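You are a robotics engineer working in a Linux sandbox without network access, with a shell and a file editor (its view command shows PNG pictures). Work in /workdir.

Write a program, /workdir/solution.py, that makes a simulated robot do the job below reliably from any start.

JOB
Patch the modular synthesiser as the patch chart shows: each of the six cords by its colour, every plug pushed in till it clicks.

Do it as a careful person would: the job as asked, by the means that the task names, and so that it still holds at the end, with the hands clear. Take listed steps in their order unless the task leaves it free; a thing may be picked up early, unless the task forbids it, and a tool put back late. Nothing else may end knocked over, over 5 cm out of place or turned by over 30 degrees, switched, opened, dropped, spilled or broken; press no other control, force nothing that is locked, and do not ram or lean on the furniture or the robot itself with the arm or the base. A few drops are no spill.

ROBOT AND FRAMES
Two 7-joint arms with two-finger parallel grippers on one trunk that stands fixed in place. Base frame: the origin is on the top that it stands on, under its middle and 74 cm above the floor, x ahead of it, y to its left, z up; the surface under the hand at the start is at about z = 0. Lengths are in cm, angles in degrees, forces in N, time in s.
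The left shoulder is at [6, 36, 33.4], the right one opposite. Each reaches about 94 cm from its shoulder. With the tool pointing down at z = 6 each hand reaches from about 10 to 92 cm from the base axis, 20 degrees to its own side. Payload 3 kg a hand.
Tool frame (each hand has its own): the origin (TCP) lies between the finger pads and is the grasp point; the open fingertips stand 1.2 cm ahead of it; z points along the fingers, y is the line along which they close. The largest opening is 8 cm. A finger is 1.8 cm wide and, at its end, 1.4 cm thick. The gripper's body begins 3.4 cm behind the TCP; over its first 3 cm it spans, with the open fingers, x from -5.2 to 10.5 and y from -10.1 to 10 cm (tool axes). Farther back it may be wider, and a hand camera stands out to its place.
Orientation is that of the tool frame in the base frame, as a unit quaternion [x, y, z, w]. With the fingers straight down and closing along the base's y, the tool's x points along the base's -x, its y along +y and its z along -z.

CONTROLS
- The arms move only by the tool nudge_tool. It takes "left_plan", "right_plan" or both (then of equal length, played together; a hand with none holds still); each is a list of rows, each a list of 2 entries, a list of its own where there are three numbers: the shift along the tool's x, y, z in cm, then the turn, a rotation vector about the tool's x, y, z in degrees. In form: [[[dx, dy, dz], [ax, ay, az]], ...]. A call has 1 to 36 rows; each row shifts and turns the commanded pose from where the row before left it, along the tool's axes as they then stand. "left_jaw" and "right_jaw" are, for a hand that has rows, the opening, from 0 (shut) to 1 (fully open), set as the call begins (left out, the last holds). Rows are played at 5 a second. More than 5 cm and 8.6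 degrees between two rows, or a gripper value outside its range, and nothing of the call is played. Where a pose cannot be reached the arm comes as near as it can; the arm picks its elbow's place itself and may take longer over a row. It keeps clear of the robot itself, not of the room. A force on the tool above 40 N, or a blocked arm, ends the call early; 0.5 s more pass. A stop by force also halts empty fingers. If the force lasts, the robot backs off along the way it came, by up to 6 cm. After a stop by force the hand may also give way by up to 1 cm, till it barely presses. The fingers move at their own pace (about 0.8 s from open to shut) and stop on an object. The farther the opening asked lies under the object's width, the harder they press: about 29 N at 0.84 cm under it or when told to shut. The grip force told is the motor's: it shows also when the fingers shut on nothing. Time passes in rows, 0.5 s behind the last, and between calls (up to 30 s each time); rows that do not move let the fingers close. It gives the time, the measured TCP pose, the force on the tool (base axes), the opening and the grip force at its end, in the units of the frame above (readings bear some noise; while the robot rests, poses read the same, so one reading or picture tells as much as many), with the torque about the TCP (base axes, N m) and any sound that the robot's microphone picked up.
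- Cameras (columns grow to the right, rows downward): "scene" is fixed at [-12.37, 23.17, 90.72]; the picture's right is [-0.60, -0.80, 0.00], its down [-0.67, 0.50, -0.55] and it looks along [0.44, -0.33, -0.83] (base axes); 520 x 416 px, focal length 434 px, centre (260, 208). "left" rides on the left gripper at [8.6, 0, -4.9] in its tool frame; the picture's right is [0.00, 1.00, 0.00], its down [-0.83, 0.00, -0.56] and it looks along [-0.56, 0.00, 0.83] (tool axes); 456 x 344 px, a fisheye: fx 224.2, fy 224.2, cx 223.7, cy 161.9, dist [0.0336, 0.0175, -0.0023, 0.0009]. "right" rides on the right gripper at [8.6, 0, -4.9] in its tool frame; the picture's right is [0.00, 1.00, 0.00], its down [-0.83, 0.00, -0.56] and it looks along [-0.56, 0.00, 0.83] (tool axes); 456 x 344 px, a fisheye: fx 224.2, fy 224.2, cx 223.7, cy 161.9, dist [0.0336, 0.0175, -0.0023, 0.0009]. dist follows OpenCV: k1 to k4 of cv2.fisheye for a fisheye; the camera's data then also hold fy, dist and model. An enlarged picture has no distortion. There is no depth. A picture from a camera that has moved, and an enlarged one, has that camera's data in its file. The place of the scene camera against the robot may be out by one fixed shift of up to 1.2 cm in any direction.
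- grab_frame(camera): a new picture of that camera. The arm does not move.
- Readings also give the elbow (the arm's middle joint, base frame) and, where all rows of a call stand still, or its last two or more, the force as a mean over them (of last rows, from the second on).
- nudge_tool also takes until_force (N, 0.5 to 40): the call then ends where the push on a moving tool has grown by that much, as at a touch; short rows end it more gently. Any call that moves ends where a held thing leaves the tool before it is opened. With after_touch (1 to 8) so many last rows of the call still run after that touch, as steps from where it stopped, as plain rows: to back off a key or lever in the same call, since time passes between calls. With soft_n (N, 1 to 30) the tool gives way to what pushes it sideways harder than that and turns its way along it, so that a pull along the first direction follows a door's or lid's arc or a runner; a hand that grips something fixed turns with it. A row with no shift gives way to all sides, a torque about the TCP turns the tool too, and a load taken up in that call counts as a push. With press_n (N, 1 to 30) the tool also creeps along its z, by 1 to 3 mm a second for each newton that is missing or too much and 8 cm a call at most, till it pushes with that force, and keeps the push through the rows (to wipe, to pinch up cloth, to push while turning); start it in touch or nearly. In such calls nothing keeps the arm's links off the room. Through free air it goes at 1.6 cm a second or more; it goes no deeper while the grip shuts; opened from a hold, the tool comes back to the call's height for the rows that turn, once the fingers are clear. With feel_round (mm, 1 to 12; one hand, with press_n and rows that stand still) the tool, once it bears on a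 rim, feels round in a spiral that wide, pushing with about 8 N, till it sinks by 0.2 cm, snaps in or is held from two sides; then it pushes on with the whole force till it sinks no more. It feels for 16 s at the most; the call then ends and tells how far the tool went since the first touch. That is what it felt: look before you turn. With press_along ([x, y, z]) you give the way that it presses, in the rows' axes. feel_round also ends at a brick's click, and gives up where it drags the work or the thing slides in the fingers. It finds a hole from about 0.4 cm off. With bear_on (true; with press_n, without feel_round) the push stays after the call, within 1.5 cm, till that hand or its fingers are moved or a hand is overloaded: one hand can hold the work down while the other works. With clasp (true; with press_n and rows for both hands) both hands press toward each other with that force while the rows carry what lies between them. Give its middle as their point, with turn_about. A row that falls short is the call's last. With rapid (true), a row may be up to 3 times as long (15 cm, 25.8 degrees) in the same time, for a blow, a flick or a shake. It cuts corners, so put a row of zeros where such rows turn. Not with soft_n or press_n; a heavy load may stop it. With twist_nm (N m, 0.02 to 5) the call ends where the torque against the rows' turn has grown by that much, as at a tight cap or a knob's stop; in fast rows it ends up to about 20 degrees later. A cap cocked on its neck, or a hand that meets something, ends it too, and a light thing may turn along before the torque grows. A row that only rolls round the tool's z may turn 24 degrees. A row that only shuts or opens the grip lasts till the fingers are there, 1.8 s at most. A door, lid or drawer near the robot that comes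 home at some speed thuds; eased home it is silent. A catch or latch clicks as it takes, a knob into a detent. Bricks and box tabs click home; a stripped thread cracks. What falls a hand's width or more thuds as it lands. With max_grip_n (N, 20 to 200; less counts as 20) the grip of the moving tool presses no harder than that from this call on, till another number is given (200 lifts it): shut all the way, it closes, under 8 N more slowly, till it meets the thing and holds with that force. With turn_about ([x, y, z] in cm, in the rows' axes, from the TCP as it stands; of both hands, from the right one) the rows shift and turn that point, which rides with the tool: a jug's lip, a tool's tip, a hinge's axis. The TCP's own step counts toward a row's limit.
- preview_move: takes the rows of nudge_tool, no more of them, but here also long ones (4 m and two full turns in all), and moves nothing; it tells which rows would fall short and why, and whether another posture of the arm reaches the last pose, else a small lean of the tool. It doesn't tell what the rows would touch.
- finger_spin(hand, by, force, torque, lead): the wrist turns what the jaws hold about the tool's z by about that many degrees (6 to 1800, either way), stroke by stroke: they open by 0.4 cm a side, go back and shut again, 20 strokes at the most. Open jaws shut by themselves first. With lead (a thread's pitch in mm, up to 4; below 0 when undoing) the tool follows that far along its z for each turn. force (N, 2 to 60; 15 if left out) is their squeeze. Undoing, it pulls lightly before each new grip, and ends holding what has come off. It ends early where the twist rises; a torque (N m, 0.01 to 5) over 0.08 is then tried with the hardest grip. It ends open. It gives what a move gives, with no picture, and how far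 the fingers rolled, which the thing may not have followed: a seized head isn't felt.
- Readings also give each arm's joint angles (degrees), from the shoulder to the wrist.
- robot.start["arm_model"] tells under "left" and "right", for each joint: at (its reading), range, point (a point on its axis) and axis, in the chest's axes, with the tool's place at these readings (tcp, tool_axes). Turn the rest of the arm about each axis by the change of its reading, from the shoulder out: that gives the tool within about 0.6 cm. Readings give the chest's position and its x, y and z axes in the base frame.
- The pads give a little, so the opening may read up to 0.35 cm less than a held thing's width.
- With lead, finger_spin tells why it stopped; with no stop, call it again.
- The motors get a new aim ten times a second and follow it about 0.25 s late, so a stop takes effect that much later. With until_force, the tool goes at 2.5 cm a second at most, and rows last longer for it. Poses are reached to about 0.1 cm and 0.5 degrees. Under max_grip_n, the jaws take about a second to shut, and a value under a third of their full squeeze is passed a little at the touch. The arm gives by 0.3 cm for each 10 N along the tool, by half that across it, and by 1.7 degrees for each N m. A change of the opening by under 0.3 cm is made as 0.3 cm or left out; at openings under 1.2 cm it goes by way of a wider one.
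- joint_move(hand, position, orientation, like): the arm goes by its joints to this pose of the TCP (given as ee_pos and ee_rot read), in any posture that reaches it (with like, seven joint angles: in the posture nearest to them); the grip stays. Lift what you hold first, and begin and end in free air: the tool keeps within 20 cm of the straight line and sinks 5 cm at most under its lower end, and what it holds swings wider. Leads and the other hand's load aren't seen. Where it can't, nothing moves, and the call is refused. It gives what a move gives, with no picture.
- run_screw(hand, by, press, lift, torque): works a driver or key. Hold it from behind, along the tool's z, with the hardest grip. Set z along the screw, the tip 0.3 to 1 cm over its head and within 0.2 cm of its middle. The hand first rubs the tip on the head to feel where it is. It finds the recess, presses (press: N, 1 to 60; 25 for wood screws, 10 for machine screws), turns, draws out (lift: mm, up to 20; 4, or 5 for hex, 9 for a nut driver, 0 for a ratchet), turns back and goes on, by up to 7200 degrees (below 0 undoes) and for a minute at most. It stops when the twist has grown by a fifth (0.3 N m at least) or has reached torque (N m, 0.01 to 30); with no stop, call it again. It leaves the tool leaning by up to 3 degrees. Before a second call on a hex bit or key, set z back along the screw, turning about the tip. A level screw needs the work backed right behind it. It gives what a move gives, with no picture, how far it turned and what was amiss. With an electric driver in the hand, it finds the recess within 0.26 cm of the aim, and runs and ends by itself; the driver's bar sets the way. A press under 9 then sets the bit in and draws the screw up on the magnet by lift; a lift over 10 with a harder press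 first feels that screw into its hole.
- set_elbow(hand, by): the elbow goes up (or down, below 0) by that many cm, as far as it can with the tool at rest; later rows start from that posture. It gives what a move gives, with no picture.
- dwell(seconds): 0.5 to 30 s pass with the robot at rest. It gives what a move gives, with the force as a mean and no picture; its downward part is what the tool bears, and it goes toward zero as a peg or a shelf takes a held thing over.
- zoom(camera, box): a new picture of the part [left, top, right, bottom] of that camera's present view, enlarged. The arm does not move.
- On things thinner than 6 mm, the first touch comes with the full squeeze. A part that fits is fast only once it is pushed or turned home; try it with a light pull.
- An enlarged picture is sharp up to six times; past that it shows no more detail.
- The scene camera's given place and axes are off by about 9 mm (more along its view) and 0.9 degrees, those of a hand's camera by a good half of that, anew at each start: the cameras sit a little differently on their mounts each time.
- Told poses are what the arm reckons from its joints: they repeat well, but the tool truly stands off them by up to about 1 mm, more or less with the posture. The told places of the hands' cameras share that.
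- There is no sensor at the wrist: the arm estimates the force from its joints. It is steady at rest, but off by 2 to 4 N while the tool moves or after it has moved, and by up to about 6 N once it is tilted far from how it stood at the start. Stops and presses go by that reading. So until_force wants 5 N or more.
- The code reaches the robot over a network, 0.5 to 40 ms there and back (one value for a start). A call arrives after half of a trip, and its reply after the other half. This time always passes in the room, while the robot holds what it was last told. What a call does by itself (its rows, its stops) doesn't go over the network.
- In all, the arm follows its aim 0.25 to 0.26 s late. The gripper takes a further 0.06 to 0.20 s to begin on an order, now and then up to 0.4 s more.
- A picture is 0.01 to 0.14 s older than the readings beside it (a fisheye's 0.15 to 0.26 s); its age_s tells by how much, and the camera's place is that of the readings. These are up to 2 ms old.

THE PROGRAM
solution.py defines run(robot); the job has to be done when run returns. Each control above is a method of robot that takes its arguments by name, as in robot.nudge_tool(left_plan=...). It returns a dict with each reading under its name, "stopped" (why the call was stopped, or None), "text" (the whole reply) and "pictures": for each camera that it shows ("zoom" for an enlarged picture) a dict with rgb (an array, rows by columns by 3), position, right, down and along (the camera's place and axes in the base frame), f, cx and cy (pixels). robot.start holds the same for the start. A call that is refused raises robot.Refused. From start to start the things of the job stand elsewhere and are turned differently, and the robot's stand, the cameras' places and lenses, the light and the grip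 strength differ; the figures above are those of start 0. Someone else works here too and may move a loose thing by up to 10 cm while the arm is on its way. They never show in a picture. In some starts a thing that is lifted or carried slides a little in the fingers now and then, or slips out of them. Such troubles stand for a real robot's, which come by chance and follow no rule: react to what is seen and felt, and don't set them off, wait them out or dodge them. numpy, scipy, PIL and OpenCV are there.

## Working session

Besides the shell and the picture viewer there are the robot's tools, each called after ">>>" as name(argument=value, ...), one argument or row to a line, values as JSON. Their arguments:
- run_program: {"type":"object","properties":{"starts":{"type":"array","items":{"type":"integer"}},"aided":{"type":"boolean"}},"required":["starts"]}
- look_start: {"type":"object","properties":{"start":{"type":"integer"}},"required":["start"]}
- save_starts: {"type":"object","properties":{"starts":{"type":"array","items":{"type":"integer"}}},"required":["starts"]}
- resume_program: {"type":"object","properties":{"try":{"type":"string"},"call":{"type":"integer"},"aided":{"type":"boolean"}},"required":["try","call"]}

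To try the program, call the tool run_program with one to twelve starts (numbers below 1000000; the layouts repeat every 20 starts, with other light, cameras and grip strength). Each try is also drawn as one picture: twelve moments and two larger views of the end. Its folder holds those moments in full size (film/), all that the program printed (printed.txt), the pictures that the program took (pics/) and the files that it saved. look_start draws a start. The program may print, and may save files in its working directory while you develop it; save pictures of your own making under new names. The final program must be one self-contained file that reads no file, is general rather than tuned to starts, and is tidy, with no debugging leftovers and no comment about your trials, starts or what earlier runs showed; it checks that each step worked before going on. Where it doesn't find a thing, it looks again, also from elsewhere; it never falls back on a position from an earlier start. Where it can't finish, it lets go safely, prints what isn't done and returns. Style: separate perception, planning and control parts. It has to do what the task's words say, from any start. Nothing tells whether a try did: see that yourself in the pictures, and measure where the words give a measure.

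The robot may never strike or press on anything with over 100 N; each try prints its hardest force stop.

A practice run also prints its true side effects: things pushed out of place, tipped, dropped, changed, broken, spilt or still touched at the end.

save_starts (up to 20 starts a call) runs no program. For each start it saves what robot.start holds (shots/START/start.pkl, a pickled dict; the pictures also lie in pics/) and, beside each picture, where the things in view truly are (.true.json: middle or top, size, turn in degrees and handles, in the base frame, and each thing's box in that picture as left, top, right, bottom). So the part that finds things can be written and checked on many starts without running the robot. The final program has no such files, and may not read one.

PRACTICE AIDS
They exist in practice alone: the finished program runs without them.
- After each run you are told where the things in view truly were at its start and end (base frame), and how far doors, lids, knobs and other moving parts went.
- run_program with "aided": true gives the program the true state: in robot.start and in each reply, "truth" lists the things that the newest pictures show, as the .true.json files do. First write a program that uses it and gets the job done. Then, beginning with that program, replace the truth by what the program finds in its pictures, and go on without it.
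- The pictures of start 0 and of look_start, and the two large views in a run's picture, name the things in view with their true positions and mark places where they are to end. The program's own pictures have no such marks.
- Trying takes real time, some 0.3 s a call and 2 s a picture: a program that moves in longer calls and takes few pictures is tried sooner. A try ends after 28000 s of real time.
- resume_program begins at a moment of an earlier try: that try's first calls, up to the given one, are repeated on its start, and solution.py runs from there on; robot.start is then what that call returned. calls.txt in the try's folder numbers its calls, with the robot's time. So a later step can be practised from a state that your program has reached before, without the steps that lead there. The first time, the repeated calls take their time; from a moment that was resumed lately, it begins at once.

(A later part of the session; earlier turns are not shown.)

View /workdir/runs/016_start22/film.png

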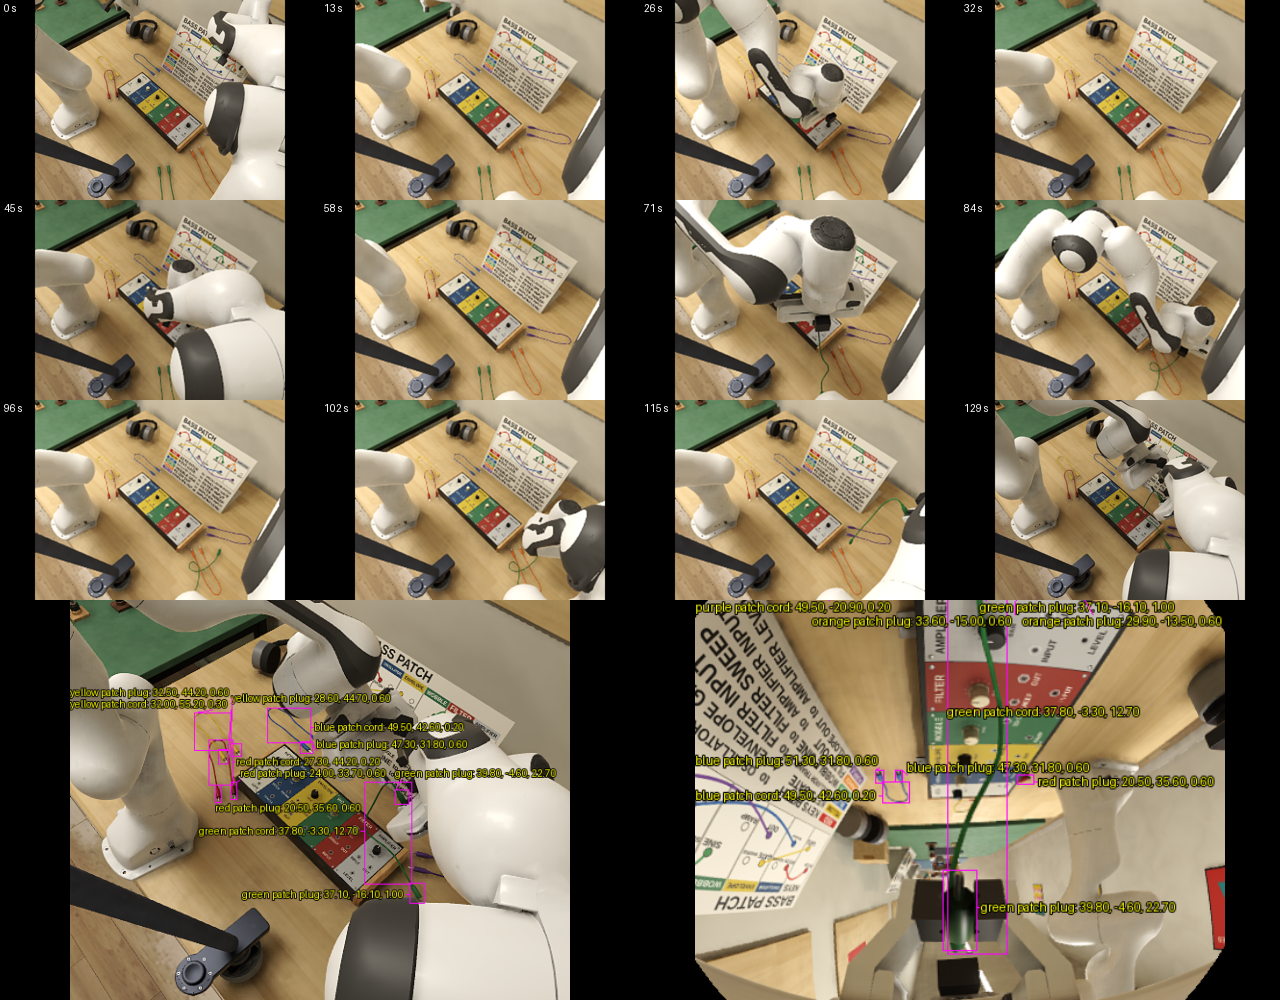

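```bash
cd /workdir; ls; ls dev dev/src runs; wc -l dev/src/*
```

```text
__pycache__
dev
pics
runs
shots
solution.py
start0
tmp
dev:
ba.py
build.sh
ch0.py
dl.py
e1.py
e2.py
e3.py
e4.py
geo.py
k1.py
kin.py
layouts.pkl
lib.py
mock.py
mont.py
pl.sh
show.py
sol.py
src
t1.py
t2.py
t3.py
t4.py
t5.py
t6.py
t7.py
t8.py
t9.py

dev/src:
10_base.py
20_see.py
30_plan.py
40_ctrl.py
50_task.py

runs:
002_start1
003_start0
004_start0
005_start0
006_start0
007_start0
008_start0
009_start0
010_start0
011_start0
012_start0
013_start0
014_start20
014_start24
014_start25
014_start34
015_start20
015_start24
015_start25
015_start34
016_start20
016_start22
016_start25
016_start27
  147 dev/src/10_base.py
  399 dev/src/20_see.py
  503 dev/src/30_plan.py
  122 dev/src/40_ctrl.py
  416 dev/src/50_task.py
 1587 total
```

```bash
cd /workdir; cat dev/src/10_base.py dev/src/20_see.py
```

```text
"""Patch a modular synthesiser as its chart shows.

A plug lies on its side but has to go in from above, so one hand picks it up and passes it to
the other, which takes it lengthwise, measures how it sits in the fingers and pushes it home.
Lengths are in cm, angles in degrees; poses are 4x4 matrices and may come in batches.
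"""
from collections import namedtuple

import cv2
import numpy as np
from scipy import ndimage, optimize
from scipy.sparse.csgraph import dijkstra
from scipy.spatial import cKDTree
from scipy.spatial.transform import Rotation
import pickle, time, os  #DBG
np.set_printoptions(precision=2, suppress=True, linewidth=200)  #DBG
def log(*a):  #DBG
    with open('log.txt', 'a') as f: print(*a, file=f)  #DBG

# ======================================================================================
# Geometry and the shapes of the things in the job
# ======================================================================================


def shift(x=0.0, y=0.0, z=0.0):
    """Pure translations."""
    offset = np.stack(np.broadcast_arrays(x, y, z), -1)
    result = np.tile(np.eye(4), offset.shape[:-1] + (1, 1))
    result[..., :3, 3] = offset
    return result


def at(points):
    """Pure translations to the given points."""
    return shift(*np.moveaxis(np.asarray(points, float), -1, 0))


def spin(vectors):
    """Pure rotations from rotation vectors."""
    vectors = np.asarray(vectors, float)
    result = np.tile(np.eye(4), vectors.shape[:-1] + (1, 1))
    matrices = Rotation.from_rotvec(vectors.reshape(-1, 3), degrees=True).as_matrix()
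    result[..., :3, :3] = matrices.reshape(vectors.shape + (3,))
    return result


def turn(axis, angles):
    """Pure rotations about the axis 'x', 'y' or 'z'."""
    return spin(np.asarray(angles, float)[..., None] * np.eye(3)["xyz".index(axis)])


def tweak(numbers):
    """The pose made of a shift and a rotation vector."""
    return at(numbers[:3]) @ spin(numbers[3:6])


def inverse(pose):
    return np.linalg.inv(pose)


def origin(pose):
    return pose[..., :3, 3]


def carry(pose, points):
    """Points given in a pose's frame, expressed in its parent's."""
    points = np.asarray(points, float)
    moved = points @ np.swapaxes(pose[..., :3, :3], -1, -2)
    return moved + (origin(pose)[..., None, :] if pose.ndim > 2 and points.ndim > 1 else origin(pose))


def length(vectors):
    return np.linalg.norm(vectors, axis=-1)


def unit(vectors):
    return vectors / np.maximum(length(vectors), 1e-9)[..., None]


def rotation_vector(pose):
    return Rotation.from_matrix(pose[..., :3, :3]).as_rotvec(degrees=True)


def heading(vectors):
    return np.degrees(np.arctan2(vectors[..., 1], vectors[..., 0]))


def frame(position, z_axis, x_hint):
    """Poses with the given z axis and their x axis as near to the hint as it can be."""
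    position, z_axis, x_hint = np.broadcast_arrays(position, unit(np.asarray(z_axis, float)), x_hint)
    y_axis = unit(np.cross(z_axis, x_hint))
    result = at(position)
    result[..., :3, :3] = np.stack([np.cross(y_axis, z_axis), y_axis, z_axis], -1)
    return result


def grid(*axes):
    """All combinations of the given values, as one flat array per axis."""
    return [values.ravel() for values in np.meshgrid(*axes, indexing="ij")]


class Mishap(Exception):
    """A step did not do what it should."""


HANDS = ("left", "right")
OTHER = {"left": "right", "right": "left"}
UP = np.array([0.0, 0.0, 1.0])
DOWNWARD = turn("y", 180)

# Panel frame: on the panel's middle, x towards its back, y towards its first module.
PANEL_HEIGHT = 5.0
CASE_HALF = (8.3, 21.9)
MODULE_WIDTH = 6.8
MODULE_COLOURS = ((222, 220, 205), (55, 85, 130), (208, 188, 62), (62, 125, 80), (155, 50, 42), (185, 185, 183))
MODULE_MIDDLES = MODULE_WIDTH * (2.5 - np.arange(6))
KNOB_ROW, UPPER_ROW, LOWER_ROW = 2.8, -1.2, -5.0
JACK_PLACES = {
    "KEYS PITCH": (0, 1, UPPER_ROW), "KEYS GATE": (0, -1, LOWER_ROW),
    "OSCILLATOR PITCH": (1, 1, UPPER_ROW), "OSCILLATOR SQUARE": (1, -1, UPPER_ROW),
    "OSCILLATOR TRIANGLE": (1, 0, LOWER_ROW),
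    "ENVELOPE GATE": (2, 1, UPPER_ROW), "ENVELOPE INVERSE": (2, -1, UPPER_ROW), "ENVELOPE OUT": (2, 0, LOWER_ROW),
    "WOBBLE SINE": (3, -1, UPPER_ROW), "WOBBLE RAMP": (3, 1, LOWER_ROW),
    "FILTER SWEEP": (4, 1, UPPER_ROW), "FILTER OUT": (4, -1, UPPER_ROW), "FILTER INPUT": (4, 0, LOWER_ROW),
    "AMPLIFIER INPUT": (5, 1, UPPER_ROW), "AMPLIFIER OUT": (5, -1, UPPER_ROW), "AMPLIFIER LEVEL": (5, 0, LOWER_ROW),
}
JACKS = {name: np.array([row, MODULE_MIDDLES[module] + side * MODULE_WIDTH / 4, 0.0])
         for name, (module, side, row) in JACK_PLACES.items()}
JACK_POINTS = np.array(list(JACKS.values()))
HOLE_RADIUS = 0.25

# Chart frame: in the middle of its lower edge, x up the sheet, y to its left, z out of it.
CHART_HALF_WIDTH, CHART_HEIGHT, CHART_SLOPE = 21.3, 30.6, 60.0
CHART_HEADER, CHART_ROWS = 25.8, {UPPER_ROW: 21.85, LOWER_ROW: 17.65}
LEGEND_SIDE, LEGEND_TOP, LEGEND_STEP = 16.75, 11.75, 1.97
CORD_COLOURS = {"red": (205, 45, 35), "yellow": (238, 190, 45), "blue": (45, 90, 165),
                "green": (55, 145, 70), "orange": (235, 115, 35), "purple": (115, 55, 150)}

# Plug frame: in the middle of the barrel's front face, z towards the pin's tip.
PIN_LENGTH, PIN_RADIUS = 1.2, 0.175
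BARREL_LENGTH, BARREL_RADIUS = 2.8, 0.6
SLEEVE_LENGTH, SLEEVE_RADIUS = 1.2, 0.35
CORD_LENGTH, CORD_RADIUS = 33.0, 0.2
LYING = frame(np.zeros(3), (1, 0, 0), UP)
CORD_PAINTS = {"red": (166, 46, 33), "yellow": (208, 170, 46), "blue": (55, 85, 135),
               "green": (52, 102, 50), "orange": (205, 104, 36), "purple": (105, 55, 120)}
WOOD, SHADED_WOOD, GREY, WARM_GREY = (200, 165, 110), (150, 110, 58), (150, 150, 150), (160, 148, 130)


# ======================================================================================
# Perception
# ======================================================================================


def told_pose(picture):
    return frame(np.asarray(picture["position"], float), picture["along"], np.asarray(picture["right"], float))


class View:
    """A picture with its camera model."""

    def __init__(self, picture, pose=None, cast=0.0):
        self.picture, self.rgb, self.cast = picture, np.asarray(picture["rgb"]), cast
        self.pose = told_pose(picture) if pose is None else pose
        self.eye = origin(self.pose)
        self.focal = np.array([picture["f"], picture.get("fy", picture["f"])])
        self.centre = np.array([picture["cx"], picture["cy"]]) - 0.5
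        self.distortion = picture["dist"] if picture.get("model") == "fisheye" else None

    def placed(self, pose):
        """The same picture with the camera taken to stand elsewhere."""
        return View(self.picture, pose, self.cast)

    def project(self, points):
        local = (points - self.eye) @ self.pose[:3, :3]
        if self.distortion is None:
            return self.centre + self.focal * local[..., :2] / np.maximum(local[..., 2:], 1e-3)
        angle = np.arctan2(length(local[..., :2]), local[..., 2])[..., None]
        bent = angle * np.polyval(np.r_[self.distortion[::-1], 1], angle ** 2)
        return self.centre + self.focal * bent * unit(local[..., :2])

    def sample(self, image, points):
        """An image's values where points show in it; NaN outside."""
        return sample_pixels(image, self.project(points))


def sample_pixels(image, pixels):
    flat = np.clip(pixels.reshape(-1, 2), -10, 5000).astype(np.float32)
    padded = np.pad(flat, ((0, -len(flat) % 1024), (0, 0))).reshape(-1, 1024, 2)
    values = cv2.remap(np.asarray(image, np.float32), padded, None, cv2.INTER_LINEAR, borderValue=(np.nan,) * 4)
    return values.reshape((-1,) + image.shape[2:])[:len(flat)].reshape(pixels.shape[:-1] + image.shape[2:])


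def plane(pose, xs, ys):
    """A raster of points in the xy plane of a pose."""
    x, y = np.meshgrid(xs, ys, indexing="ij")
    return carry(pose, np.stack([x, y, np.zeros_like(x)], -1))


def chroma(rgb):
    """Two colour coordinates that don't change with brightness; a colour cast only shifts them."""
    red, green, blue = np.moveaxis(np.log(np.asarray(rgb, np.float32) + 12), -1, 0)
    return np.stack([(red - green) / 2 ** 0.5, (red + green - 2 * blue) / 6 ** 0.5], -1)


def likeness(views, points, colours):
    """For each row of points, the best correlation of a view's colours there with the given ones."""
    wanted = chroma(colours) - chroma(colours).mean(0)
    scores = []
    for view, image in views:
        seen = view.sample(image, points)
        known = np.isfinite(seen)
        seen = np.nan_to_num(seen)
        seen = (seen - seen.sum(-2, keepdims=True) / np.maximum(known.sum(-2, keepdims=True), 1)) * known
        spread = np.sqrt(((seen ** 2).sum((-1, -2)) + 0.01 * len(wanted)) * (wanted ** 2).sum())
        scores.append((seen * wanted).sum((-1, -2)) / spread)
    return np.max(scores, 0)


def find_pattern(views, points, colours, stand, xs, ys):
    """Where a flat colour pattern stands on the table, and how well it fits; `stand` lifts and tilts it."""
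    images = [(view, chroma(cv2.GaussianBlur(view.rgb, (0, 0), 0.8))) for view in views]
    places = np.stack(grid(xs, ys, np.arange(-32, 33, 4.0)), 1)
    for size in (1.0, 0.4, 0.15, 0):
        poses = shift(places[:, 0], places[:, 1]) @ turn("z", places[:, 2]) @ stand
        scores = np.concatenate([likeness(images, carry(part, points), colours)
                                 for part in np.array_split(poses, len(poses) // 4000 + 1)])
        places = places[scores.argmax()] + size * np.stack(grid(*[np.linspace(-1.5, 1.5, 7)] * 3), 1) * [1, 1, 2]
    return poses[scores.argmax()], scores.max()


def find_panel(views):
    """The panel's rough pose from the colours of its modules."""
    module, side, x = grid(np.arange(6), (-2.6, 2.6), (-6.9, -3.0, 3.0, 6.9))
    points = np.stack([x, MODULE_MIDDLES[module] + side, 0 * x], 1)
    colours = np.array(MODULE_COLOURS)[module]
    rim_x, rim_module = grid((-11.5, 11.5), np.arange(1, 5))
    rim = np.stack([rim_x, MODULE_MIDDLES[rim_module], np.full(len(rim_x), -PANEL_HEIGHT)], 1)
    pose, score = find_pattern(views, np.r_[points, rim], np.r_[colours, [(200, 170, 120)] * len(rim)],
                               shift(z=PANEL_HEIGHT), np.arange(15, 55, 1.5), np.arange(-45, 45, 1.5))
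    log('panel', origin(pose), heading(pose[:3, 0]), score)  #DBG
    return pose if score > 0.75 else None


def chart_patches():
    """Points on the chart's module headers, its legend and the bare paper, with their colours."""
    points, colours = [], []
    for middle, colour in zip(MODULE_MIDDLES[1:5], MODULE_COLOURS[1:5]):
        points += [(CHART_HEADER + up, middle + side, 0) for side in (-2.9, 0, 2.9) for up in (-0.6, 0.6)]
        colours += [colour] * 6
    for row, colour in enumerate(CORD_COLOURS.values()):
        points += [(LEGEND_TOP - row * LEGEND_STEP + up, LEGEND_SIDE + side, 0) for side in (-2.8, 2.8) for up in (-0.4, 0.4)]
        colours += [colour] * 4
    bare = [(x, y, 0) for x in (2, 7, 12, 28) for y in (-18, -9, 0, 10)]
    return np.array(points + bare, float), np.array(colours + [(220, 220, 220)] * len(bare))


def find_chart(views):
    """The chart's rough pose."""
    pose, score = find_pattern(views, *chart_patches(), turn("y", -CHART_SLOPE),
                               np.arange(36, 72, 1.0), np.arange(-50, 50, 1.5))
    log('chart', origin(pose), heading(pose[:3, 0]), score)  #DBG
    return pose if score > 0.6 else None


def disc(radius, cell):
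    """A smoothing kernel in the shape of a disc."""
    span = np.arange(-int(radius / cell) - 1, int(radius / cell) + 2) * cell
    kernel = np.clip((radius - np.hypot(*np.meshgrid(span, span))) / cell + 0.5, 0, 1)
    return (kernel / kernel.sum()).astype(np.float32)


def peak(image):
    """The place of an image's highest value, finer than a pixel; None if it lies on the border."""
    row, column = np.unravel_index(np.argmax(image), image.shape)
    if not (0 < row < image.shape[0] - 1 and 0 < column < image.shape[1] - 1):
        return None
    lines = np.array([image[row - 1:row + 2, column], image[row, column - 1:column + 2]])
    return np.array([row, column]) + (lines[:, 0] - lines[:, 2]) / (2 * lines @ [1, -2, 1] - 1e-9)


def hole_map(view, points, cell):
    """How much each point of a raster looks like the dark mouth of a jack."""
    light = np.log(view.sample(view.rgb.max(2), points) + 15)
    unseen = ndimage.maximum_filter(np.isnan(light), int(0.9 / cell))
    light = np.nan_to_num(light, nan=4.0)
    mouth = cv2.filter2D(light, -1, disc(0.9 * HOLE_RADIUS, cell))
    reach = 1.7 * HOLE_RADIUS / cell
    blurred = cv2.GaussianBlur(light, (0, 0), 0.08 / cell)
    ring = [ndimage.shift(blurred, reach * np.array([np.cos(a), np.sin(a)]), order=0, mode="nearest")
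            for a in np.arange(12) * np.pi / 6]
    return np.where(unseen, 0, np.min(ring, 0) - mouth), np.where(unseen, -9, -mouth)


def align_jacks(view, panel):
    """Where on the panel's plane the jacks seem to lie in a view whose camera is only roughly known."""
    cell, xs, ys = 0.08, np.arange(-12, 6, 0.08), np.arange(-26, 26, 0.08)
    holes = ndimage.maximum_filter(hole_map(view, plane(panel, xs, ys), cell)[0].clip(0, 0.5), 7)
    holes = cv2.GaussianBlur(holes, (0, 0), 1.5)
    x, y, yaw, scale = grid(np.arange(-3, 3.1, 0.25), np.arange(-3, 3.1, 0.25), np.arange(-4, 4.1, 1), (0.96, 0.98, 1, 1.02, 1.04))
    points = carry(shift(x, y) @ turn("z", yaw), JACK_POINTS) * scale[:, None, None]
    scores = np.nan_to_num(sample_pixels(holes, (points[..., 1::-1] - [ys[0], xs[0]]) / cell)).sum(1)
    return points[scores.argmax()]


def find_holes(view, panel, guesses, reach):
    """The pixel of the jack mouth near each guess (panel frame), or NaN where none shows."""
    cell = 0.025
    span = np.arange(-reach - 0.6, reach + 0.6, cell)
    inner = np.abs(span) <= reach
    pixels = np.full((len(guesses), 2), np.nan)
    for k, guess in enumerate(guesses):
        holes, darkness = hole_map(view, plane(panel @ at(guess), span, span), cell)
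        holes, darkness = holes[inner][:, inner], darkness[inner][:, inner]
        if holes.max() > 0.2:
            place = peak(np.where(ndimage.maximum_filter(holes, 7) == holes.max(), darkness, -9))
            if place is not None:
                pixels[k] = view.project(carry(panel @ at(guess), np.r_[span[inner][0] + place * cell, 0]))
    return pixels


def hole_misses(view, panel, pixels):
    """How far, in cm across the line of sight, the jacks stand from the pixels where they were found."""
    points = carry(panel, JACK_POINTS)
    misses = (view.project(points) - pixels) / view.focal * length(points - view.eye)[:, None]
    return misses[np.isfinite(misses[:, 0])]


def refine_panel(view, panel, jack, taken):
    """The panel's pose, shifted to fit the open jacks round the given one; also whether that one shows."""
    wanted = np.array([name not in taken and length(JACKS[name] - JACKS[jack]) < 8 for name in JACKS])
    pixels = np.full((len(JACKS), 2), np.nan)
    pixels[wanted] = find_holes(view, panel, JACK_POINTS[wanted], 0.35)

    def misses(numbers):
        return np.r_[hole_misses(view, panel @ at(numbers), pixels).ravel() / 0.015, numbers / 0.3]

    numbers = optimize.least_squares(misses, np.zeros(3), loss="soft_l1", x_scale=0.1).x
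    agree = length(hole_misses(view, panel @ at(numbers), pixels)) < 0.05
    names = [name for name, pixel in zip(JACKS, pixels) if np.isfinite(pixel[0])]
    log('   holes', numbers.round(3).tolist(), dict(zip(names, (10 * length(hole_misses(view, panel @ at(numbers), pixels))).round(2).tolist())))  #DBG
    return panel @ at(numbers), jack in np.array(names)[agree]


def calibrate(views, panel):
    """From views of the jacks by one hand: the camera's correction and the panel's pose; None if they disagree."""
    guesses, reach, numbers = [align_jacks(view, panel) for view in views], 0.5, np.zeros(9)

    def unpack(numbers):
        correction = tweak(numbers)
        return [view.placed(view.pose @ correction) for view in views], panel @ shift(*numbers[6:8]) @ turn("z", numbers[8])

    def misses(numbers, found):
        placed, pose = unpack(numbers)
        return np.concatenate([hole_misses(view, pose, pixels).ravel() for view, pixels in zip(placed, found)])

    for scale in (0.1, 0.02):
        placed, pose = unpack(numbers)
        found = [find_holes(view, pose, guess, reach) for view, guess in zip(placed, guesses)]
        numbers = optimize.least_squares(lambda n: np.r_[misses(n, found), n[:6] * 0.01], numbers,
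                                         loss="cauchy", f_scale=scale, x_scale=0.1).x
        guesses, reach = [JACK_POINTS] * len(views), 0.25
    rest = length(misses(numbers, found).reshape(-1, 2))
    log('calibrate', numbers.round(3).tolist(), len(rest), np.percentile(rest, [50, 90]) * 10, origin(unpack(numbers)[1]))  #DBG
    return (tweak(numbers), unpack(numbers)[1]) if (rest < 0.08).sum() >= 5 * len(views) else None


def refine_chart(view, chart):
    """The chart's pose that best lays its colour patches on a close view."""
    points, colours = chart_patches()
    for blur in (5, 2):
        image = [(view, chroma(cv2.GaussianBlur(view.rgb, (0, 0), blur)))]

        def misfit(numbers):
            slid = numbers * [1, 1, 1, 2, 2, 2]
            return 1e-3 * numbers[3:5] @ numbers[3:5] - likeness(image, carry(chart @ tweak(slid), points), colours)

        start = np.r_[np.zeros((1, 6)), np.eye(6) * blur / 4]
        fit = optimize.minimize(misfit, np.zeros(6), method="Nelder-Mead", options=dict(initial_simplex=start, xatol=0.02))
        chart = chart @ tweak(fit.x * [1, 1, 1, 2, 2, 2])
    return chart, -fit.fun


def read_chart(view, chart):
    """The two jacks that the chart's diagram marks in each colour; None if it can't be read."""
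    cell = 0.08
    span = np.arange(-0.96, 1, cell)
    legend = [np.nanmedian(chroma(view.sample(view.rgb, plane(
        chart @ shift(LEGEND_TOP - row * LEGEND_STEP, LEGEND_SIDE), (-0.3, 0, 0.3), (-2.9, -2.7, 2.7, 2.9)))), (0, 1))
        for row in range(len(CORD_COLOURS))]
    paper = np.nanmedian(chroma(view.sample(view.rgb, plane(chart, (14, 19, 23), np.arange(-19, 19)))), (0, 1))
    legend = np.array(legend) - paper
    patch = {colour: [] for colour in CORD_COLOURS}
    for name, (row, side, _) in JACKS.items():
        tint = chroma(view.sample(view.rgb, plane(chart @ shift(CHART_ROWS[row], side), span, span))) - paper
        shares = tint @ legend.T / (legend ** 2).sum(1)
        kinds = np.where(shares.max(2) > 0.4, (unit(tint) @ unit(legend).T).argmax(2), -1)
        cover = [cv2.filter2D((kinds == k).astype(np.float32), -1, disc(0.4, cell))[5:-5, 5:-5].max() for k in range(len(legend))]
        if max(cover) > 0.75:
            patch[list(CORD_COLOURS)[np.argmax(cover)]].append(name)
        log('  dot', name, np.array(cover)) if 0.5 < max(cover) < 0.9 else 0  #DBG
    return patch if all(len(names) == 2 for names in patch.values()) else None


def colour_cast(view, points):
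    """How the camera tints things, judged by the wood at the given points of the table."""
    seen = chroma(view.sample(view.rgb, points)).reshape(-1, 2) - chroma(WOOD)
    seen = seen[length(seen) < 0.3]
    return np.median(seen, 0) if len(seen) > 50 else np.zeros(2)


def tint(view, colour):
    """For each pixel, how surely it has a cord's colour, from 0 to 1."""
    rgb = cv2.GaussianBlur(view.rgb, (0, 0), 0.8)
    seen = chroma(rgb) - view.cast
    others = [paint for name, paint in CORD_PAINTS.items() if name != colour] + [WOOD, SHADED_WOOD, GREY, WARM_GREY]
    rival = np.min([length(seen - chroma(paint)) for paint in others], 0)
    return np.clip(0.5 + 4 * (rival - length(seen - chroma(CORD_PAINTS[colour]))), 0, 1) * (rgb.max(2) > 22)


def plug_template():
    """Points round a lying plug (plug frame) and how much each should have the plug's colour."""
    parts = [(np.linspace(-2.6, -0.2, 7), (-0.42, 0, 0.42), 1.0), ((-3.1, -3.5, -3.9, -4.4), (0,), 0.3),
             (np.linspace(-2.6, -0.2, 5), (-0.95, 0.95), -0.5), ((0.35, 0.7, 1.1), (-0.4, 0, 0.4), -0.6),
             ((-3.3, -3.8), (-0.62, 0.62), -0.2)]
    points, weights = [], []
    for zs, ys, weight in parts:
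        z, y = grid(zs, ys)
        points.append(np.stack([0 * z, y, z], 1))
        weights.append(np.full(len(z), weight / len(z)))
    return np.concatenate(points), np.concatenate(weights)


def find_plugs(view, image, points):
    """Poses of up to two plugs lying at raster points, best first; `image` is the view's tint for their colour."""
    ring = 0.35 * np.array([(0, 0, 0), (1, 0, 0), (-1, 0, 0), (0, 1, 0), (0, -1, 0)])
    points = points[view.sample(image, points[:, None] + ring).mean(1) > 0.65]
    points = points[::len(points) // 1500 + 1]
    if not len(points):
        return []
    template, weights = plug_template()
    lying = turn("z", np.arange(0, 360, 7.5)) @ LYING @ shift(z=BARREL_LENGTH / 2)
    scores = np.nan_to_num(view.sample(image, points[:, None, None] + carry(lying, template))) @ weights
    plugs = []
    while scores.max() > 0.8 and len(plugs) < 2:
        place, way = np.unravel_index(scores.argmax(), scores.shape)
        plugs.append(at(points[place]) @ lying[way])
        log('   plug', origin(plugs[-1]), heading(plugs[-1][:3, 2]).round(), scores.max().round(2))  #DBG
        local = carry(inverse(plugs[-1]), points)
        scores[(abs(local[:, 1]) < 1.0) & (abs(local[:, 2] + 2) < 3.2)] = 0
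    return plugs


def find_cord(view, image, points):
    """Poses along a thin cord lying at raster points, each with its z axis along the cord."""
    points = points[view.sample(image, points) > 0.55]
    if len(points) < 30:
        return np.zeros((0, 4, 4))
    tree, poses = cKDTree(points), []
    for point in points[np.unique(np.floor(points[:, :2] / 1.5), axis=0, return_index=True)[1]]:
        near = points[tree.query_ball_point(point, 1.6)]
        spreads, axes = np.linalg.eigh(np.cov(near[:, :2].T)) if len(near) > 8 else (np.zeros(2), None)
        if spreads[1] > 0.55 and spreads[0] < 0.06:
            poses.append(frame(near.mean(0), np.r_[axes[:, 1], 0], UP))
    return np.array(poses).reshape(-1, 4, 4)


def barrel_outline(plug, eye):
    """Points on the outline of a plug's barrel as seen from an eye, and the outline's direction at each."""
    x, y, z = carry(inverse(plug), eye)
    facing, half = np.arctan2(y, x), np.arccos(min(BARREL_RADIUS / np.hypot(x, y), 1))
    angle, depth = grid(facing + half * np.array([-1, 1]), np.linspace(0.12 - BARREL_LENGTH, -0.1, 16))
    along = np.tile(UP, (len(angle), 1))
    for end, face_shows in ((0.0, z > 0), (-BARREL_LENGTH, z < -BARREL_LENGTH)):
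        rim = facing + np.pi * face_shows + np.linspace(-1.2, 1.2, 14)
        angle, depth = np.r_[angle, rim], np.r_[depth, np.full(len(rim), end)]
        along = np.r_[along, np.stack([-np.sin(rim), np.cos(rim), 0 * rim], 1)]
    points = np.stack([BARREL_RADIUS * np.cos(angle), BARREL_RADIUS * np.sin(angle), depth], 1)
    return points, along


def behind_fingers(points, eye, opening):
    """Whether the fingers touch or hide points, all in the tool frame."""
    ray = points[:, None] + unit(eye - points)[:, None] * np.linspace(0, 4, 21)[:, None]
    return ((abs(ray[..., 0]) < 1.05) & (ray[..., 2] < 1.3) & (abs(ray[..., 1]) > opening / 2 - 0.06)).any(1)


def trace_barrel(view, image, plug, reach, opening):
    """Outline points (plug frame), the pixels of the edges found near them, those edges' normals and weights."""
    points, along = barrel_outline(plug, view.eye)
    if opening is not None:
        keep = ~behind_fingers(carry(plug, points), view.eye, opening)
        points, along = points[keep], along[keep]
    pixels = view.project(carry(plug, points))
    normals = unit(view.project(carry(plug, points + 0.01 * along)) - pixels)[:, ::-1] * [1, -1]
    normals *= np.sign(((pixels - view.project(carry(plug, [0, 0, -BARREL_LENGTH / 2]))) * normals).sum(1))[:, None]
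    scale = view.focal[0] / length(origin(plug) - view.eye)
    band = max(6, int(0.2 * scale))
    steps = np.arange(-int(2 * reach * scale) - band - 4, int(2 * reach * scale) + band + 5) / 2
    lines = pixels[:, None] + normals[:, None] * steps[:, None]
    rgb = np.sqrt(sample_pixels(cv2.GaussianBlur(view.rgb.astype(np.float32), (0, 0), 1.0), lines))
    slope = np.nan_to_num(length(np.gradient(rgb, axis=1))) * 2
    share = ndimage.uniform_filter1d(np.nan_to_num(sample_pixels(image, lines)), band, axis=1)
    inside, outside = np.roll(share, band // 2 + 2, 1), np.roll(share, -band // 2 - 2, 1)
    crest = slope >= ndimage.maximum_filter1d(slope, 5, axis=1)
    merit = crest * np.sqrt(slope) * inside * (1.05 - outside) * (1 - 0.4 * (steps / steps[-1]) ** 2)
    best = merit[:, band:-band].argmax(1) + band
    rows = np.arange(len(points))
    around = best[:, None] + np.arange(-3, 4)
    mass = np.maximum(slope[rows[:, None], around] - 0.6 * slope[rows, best][:, None], 0) + 1e-9
    found = pixels + normals * ((mass * steps[around]).sum(1) / mass.sum(1))[:, None]
    return points, found, normals / scale, np.clip(merit[rows, best] / 0.3, 0, 1) ** 2


def fit_plug(views, colour, plug, spread, opening=None, foreign=(), reach=0.6):
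    """The plug's pose that best explains its barrel's outline, and the share of the outline that agrees.

    `spread` tells how far each of the five numbers of the pose may be off. With an `opening` all is in the frame of
    the tool that holds the plug. The views numbered in `foreign` share an unknown small shift of their camera.
    """
    images, numbers = [tint(view, colour) for view in views], np.zeros(8)
    spread = np.r_[spread, 0.15, 0.15, 0.15]

    def unpack(numbers):
        placed = [view.placed(view.pose @ at(numbers[5:])) if k in foreign else view for k, view in enumerate(views)]
        return placed, plug @ tweak(np.r_[numbers[:5], 0])

    def misses(numbers, traces):
        placed, pose = unpack(numbers)
        return np.concatenate([((view.project(carry(pose, points)) - found) * normals).sum(1)
                               for view, (points, found, normals, _) in zip(placed, traces)])

    for reach in np.geomspace(reach, 0.08, 6):
        placed, pose = unpack(numbers)
        traces = [trace_barrel(view, image, pose, reach, opening) for view, image in zip(placed, images)]
        weights = np.concatenate([trace[3] for trace in traces])
        for _ in range(4):
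            now = misses(numbers, traces)
            slopes = np.stack([misses(numbers + 1e-3 * step, traces) - now for step in np.eye(8)], 1) / 1e-3
            trust = weights / (1 + (now / (0.25 * reach)) ** 2) ** 2 / (0.4 * reach) ** 2
            normal = slopes.T @ (slopes * trust[:, None]) + np.diag(spread ** -2.0)
            numbers = numbers - np.linalg.solve(normal, slopes.T @ (trust * now) + numbers / spread ** 2)
    good = (abs(misses(numbers, traces)) < 0.045) & (weights > 0.3)
    fit_plug.last = (unpack(numbers), traces, good)  #DBG
    log('   fit', numbers, 'good', good.mean().round(2), len(good), 'sd', np.sqrt(np.diag(np.linalg.inv(normal)))[:5])  #DBG
    return unpack(numbers)[1], good.mean() if len(good) else 0.0
```

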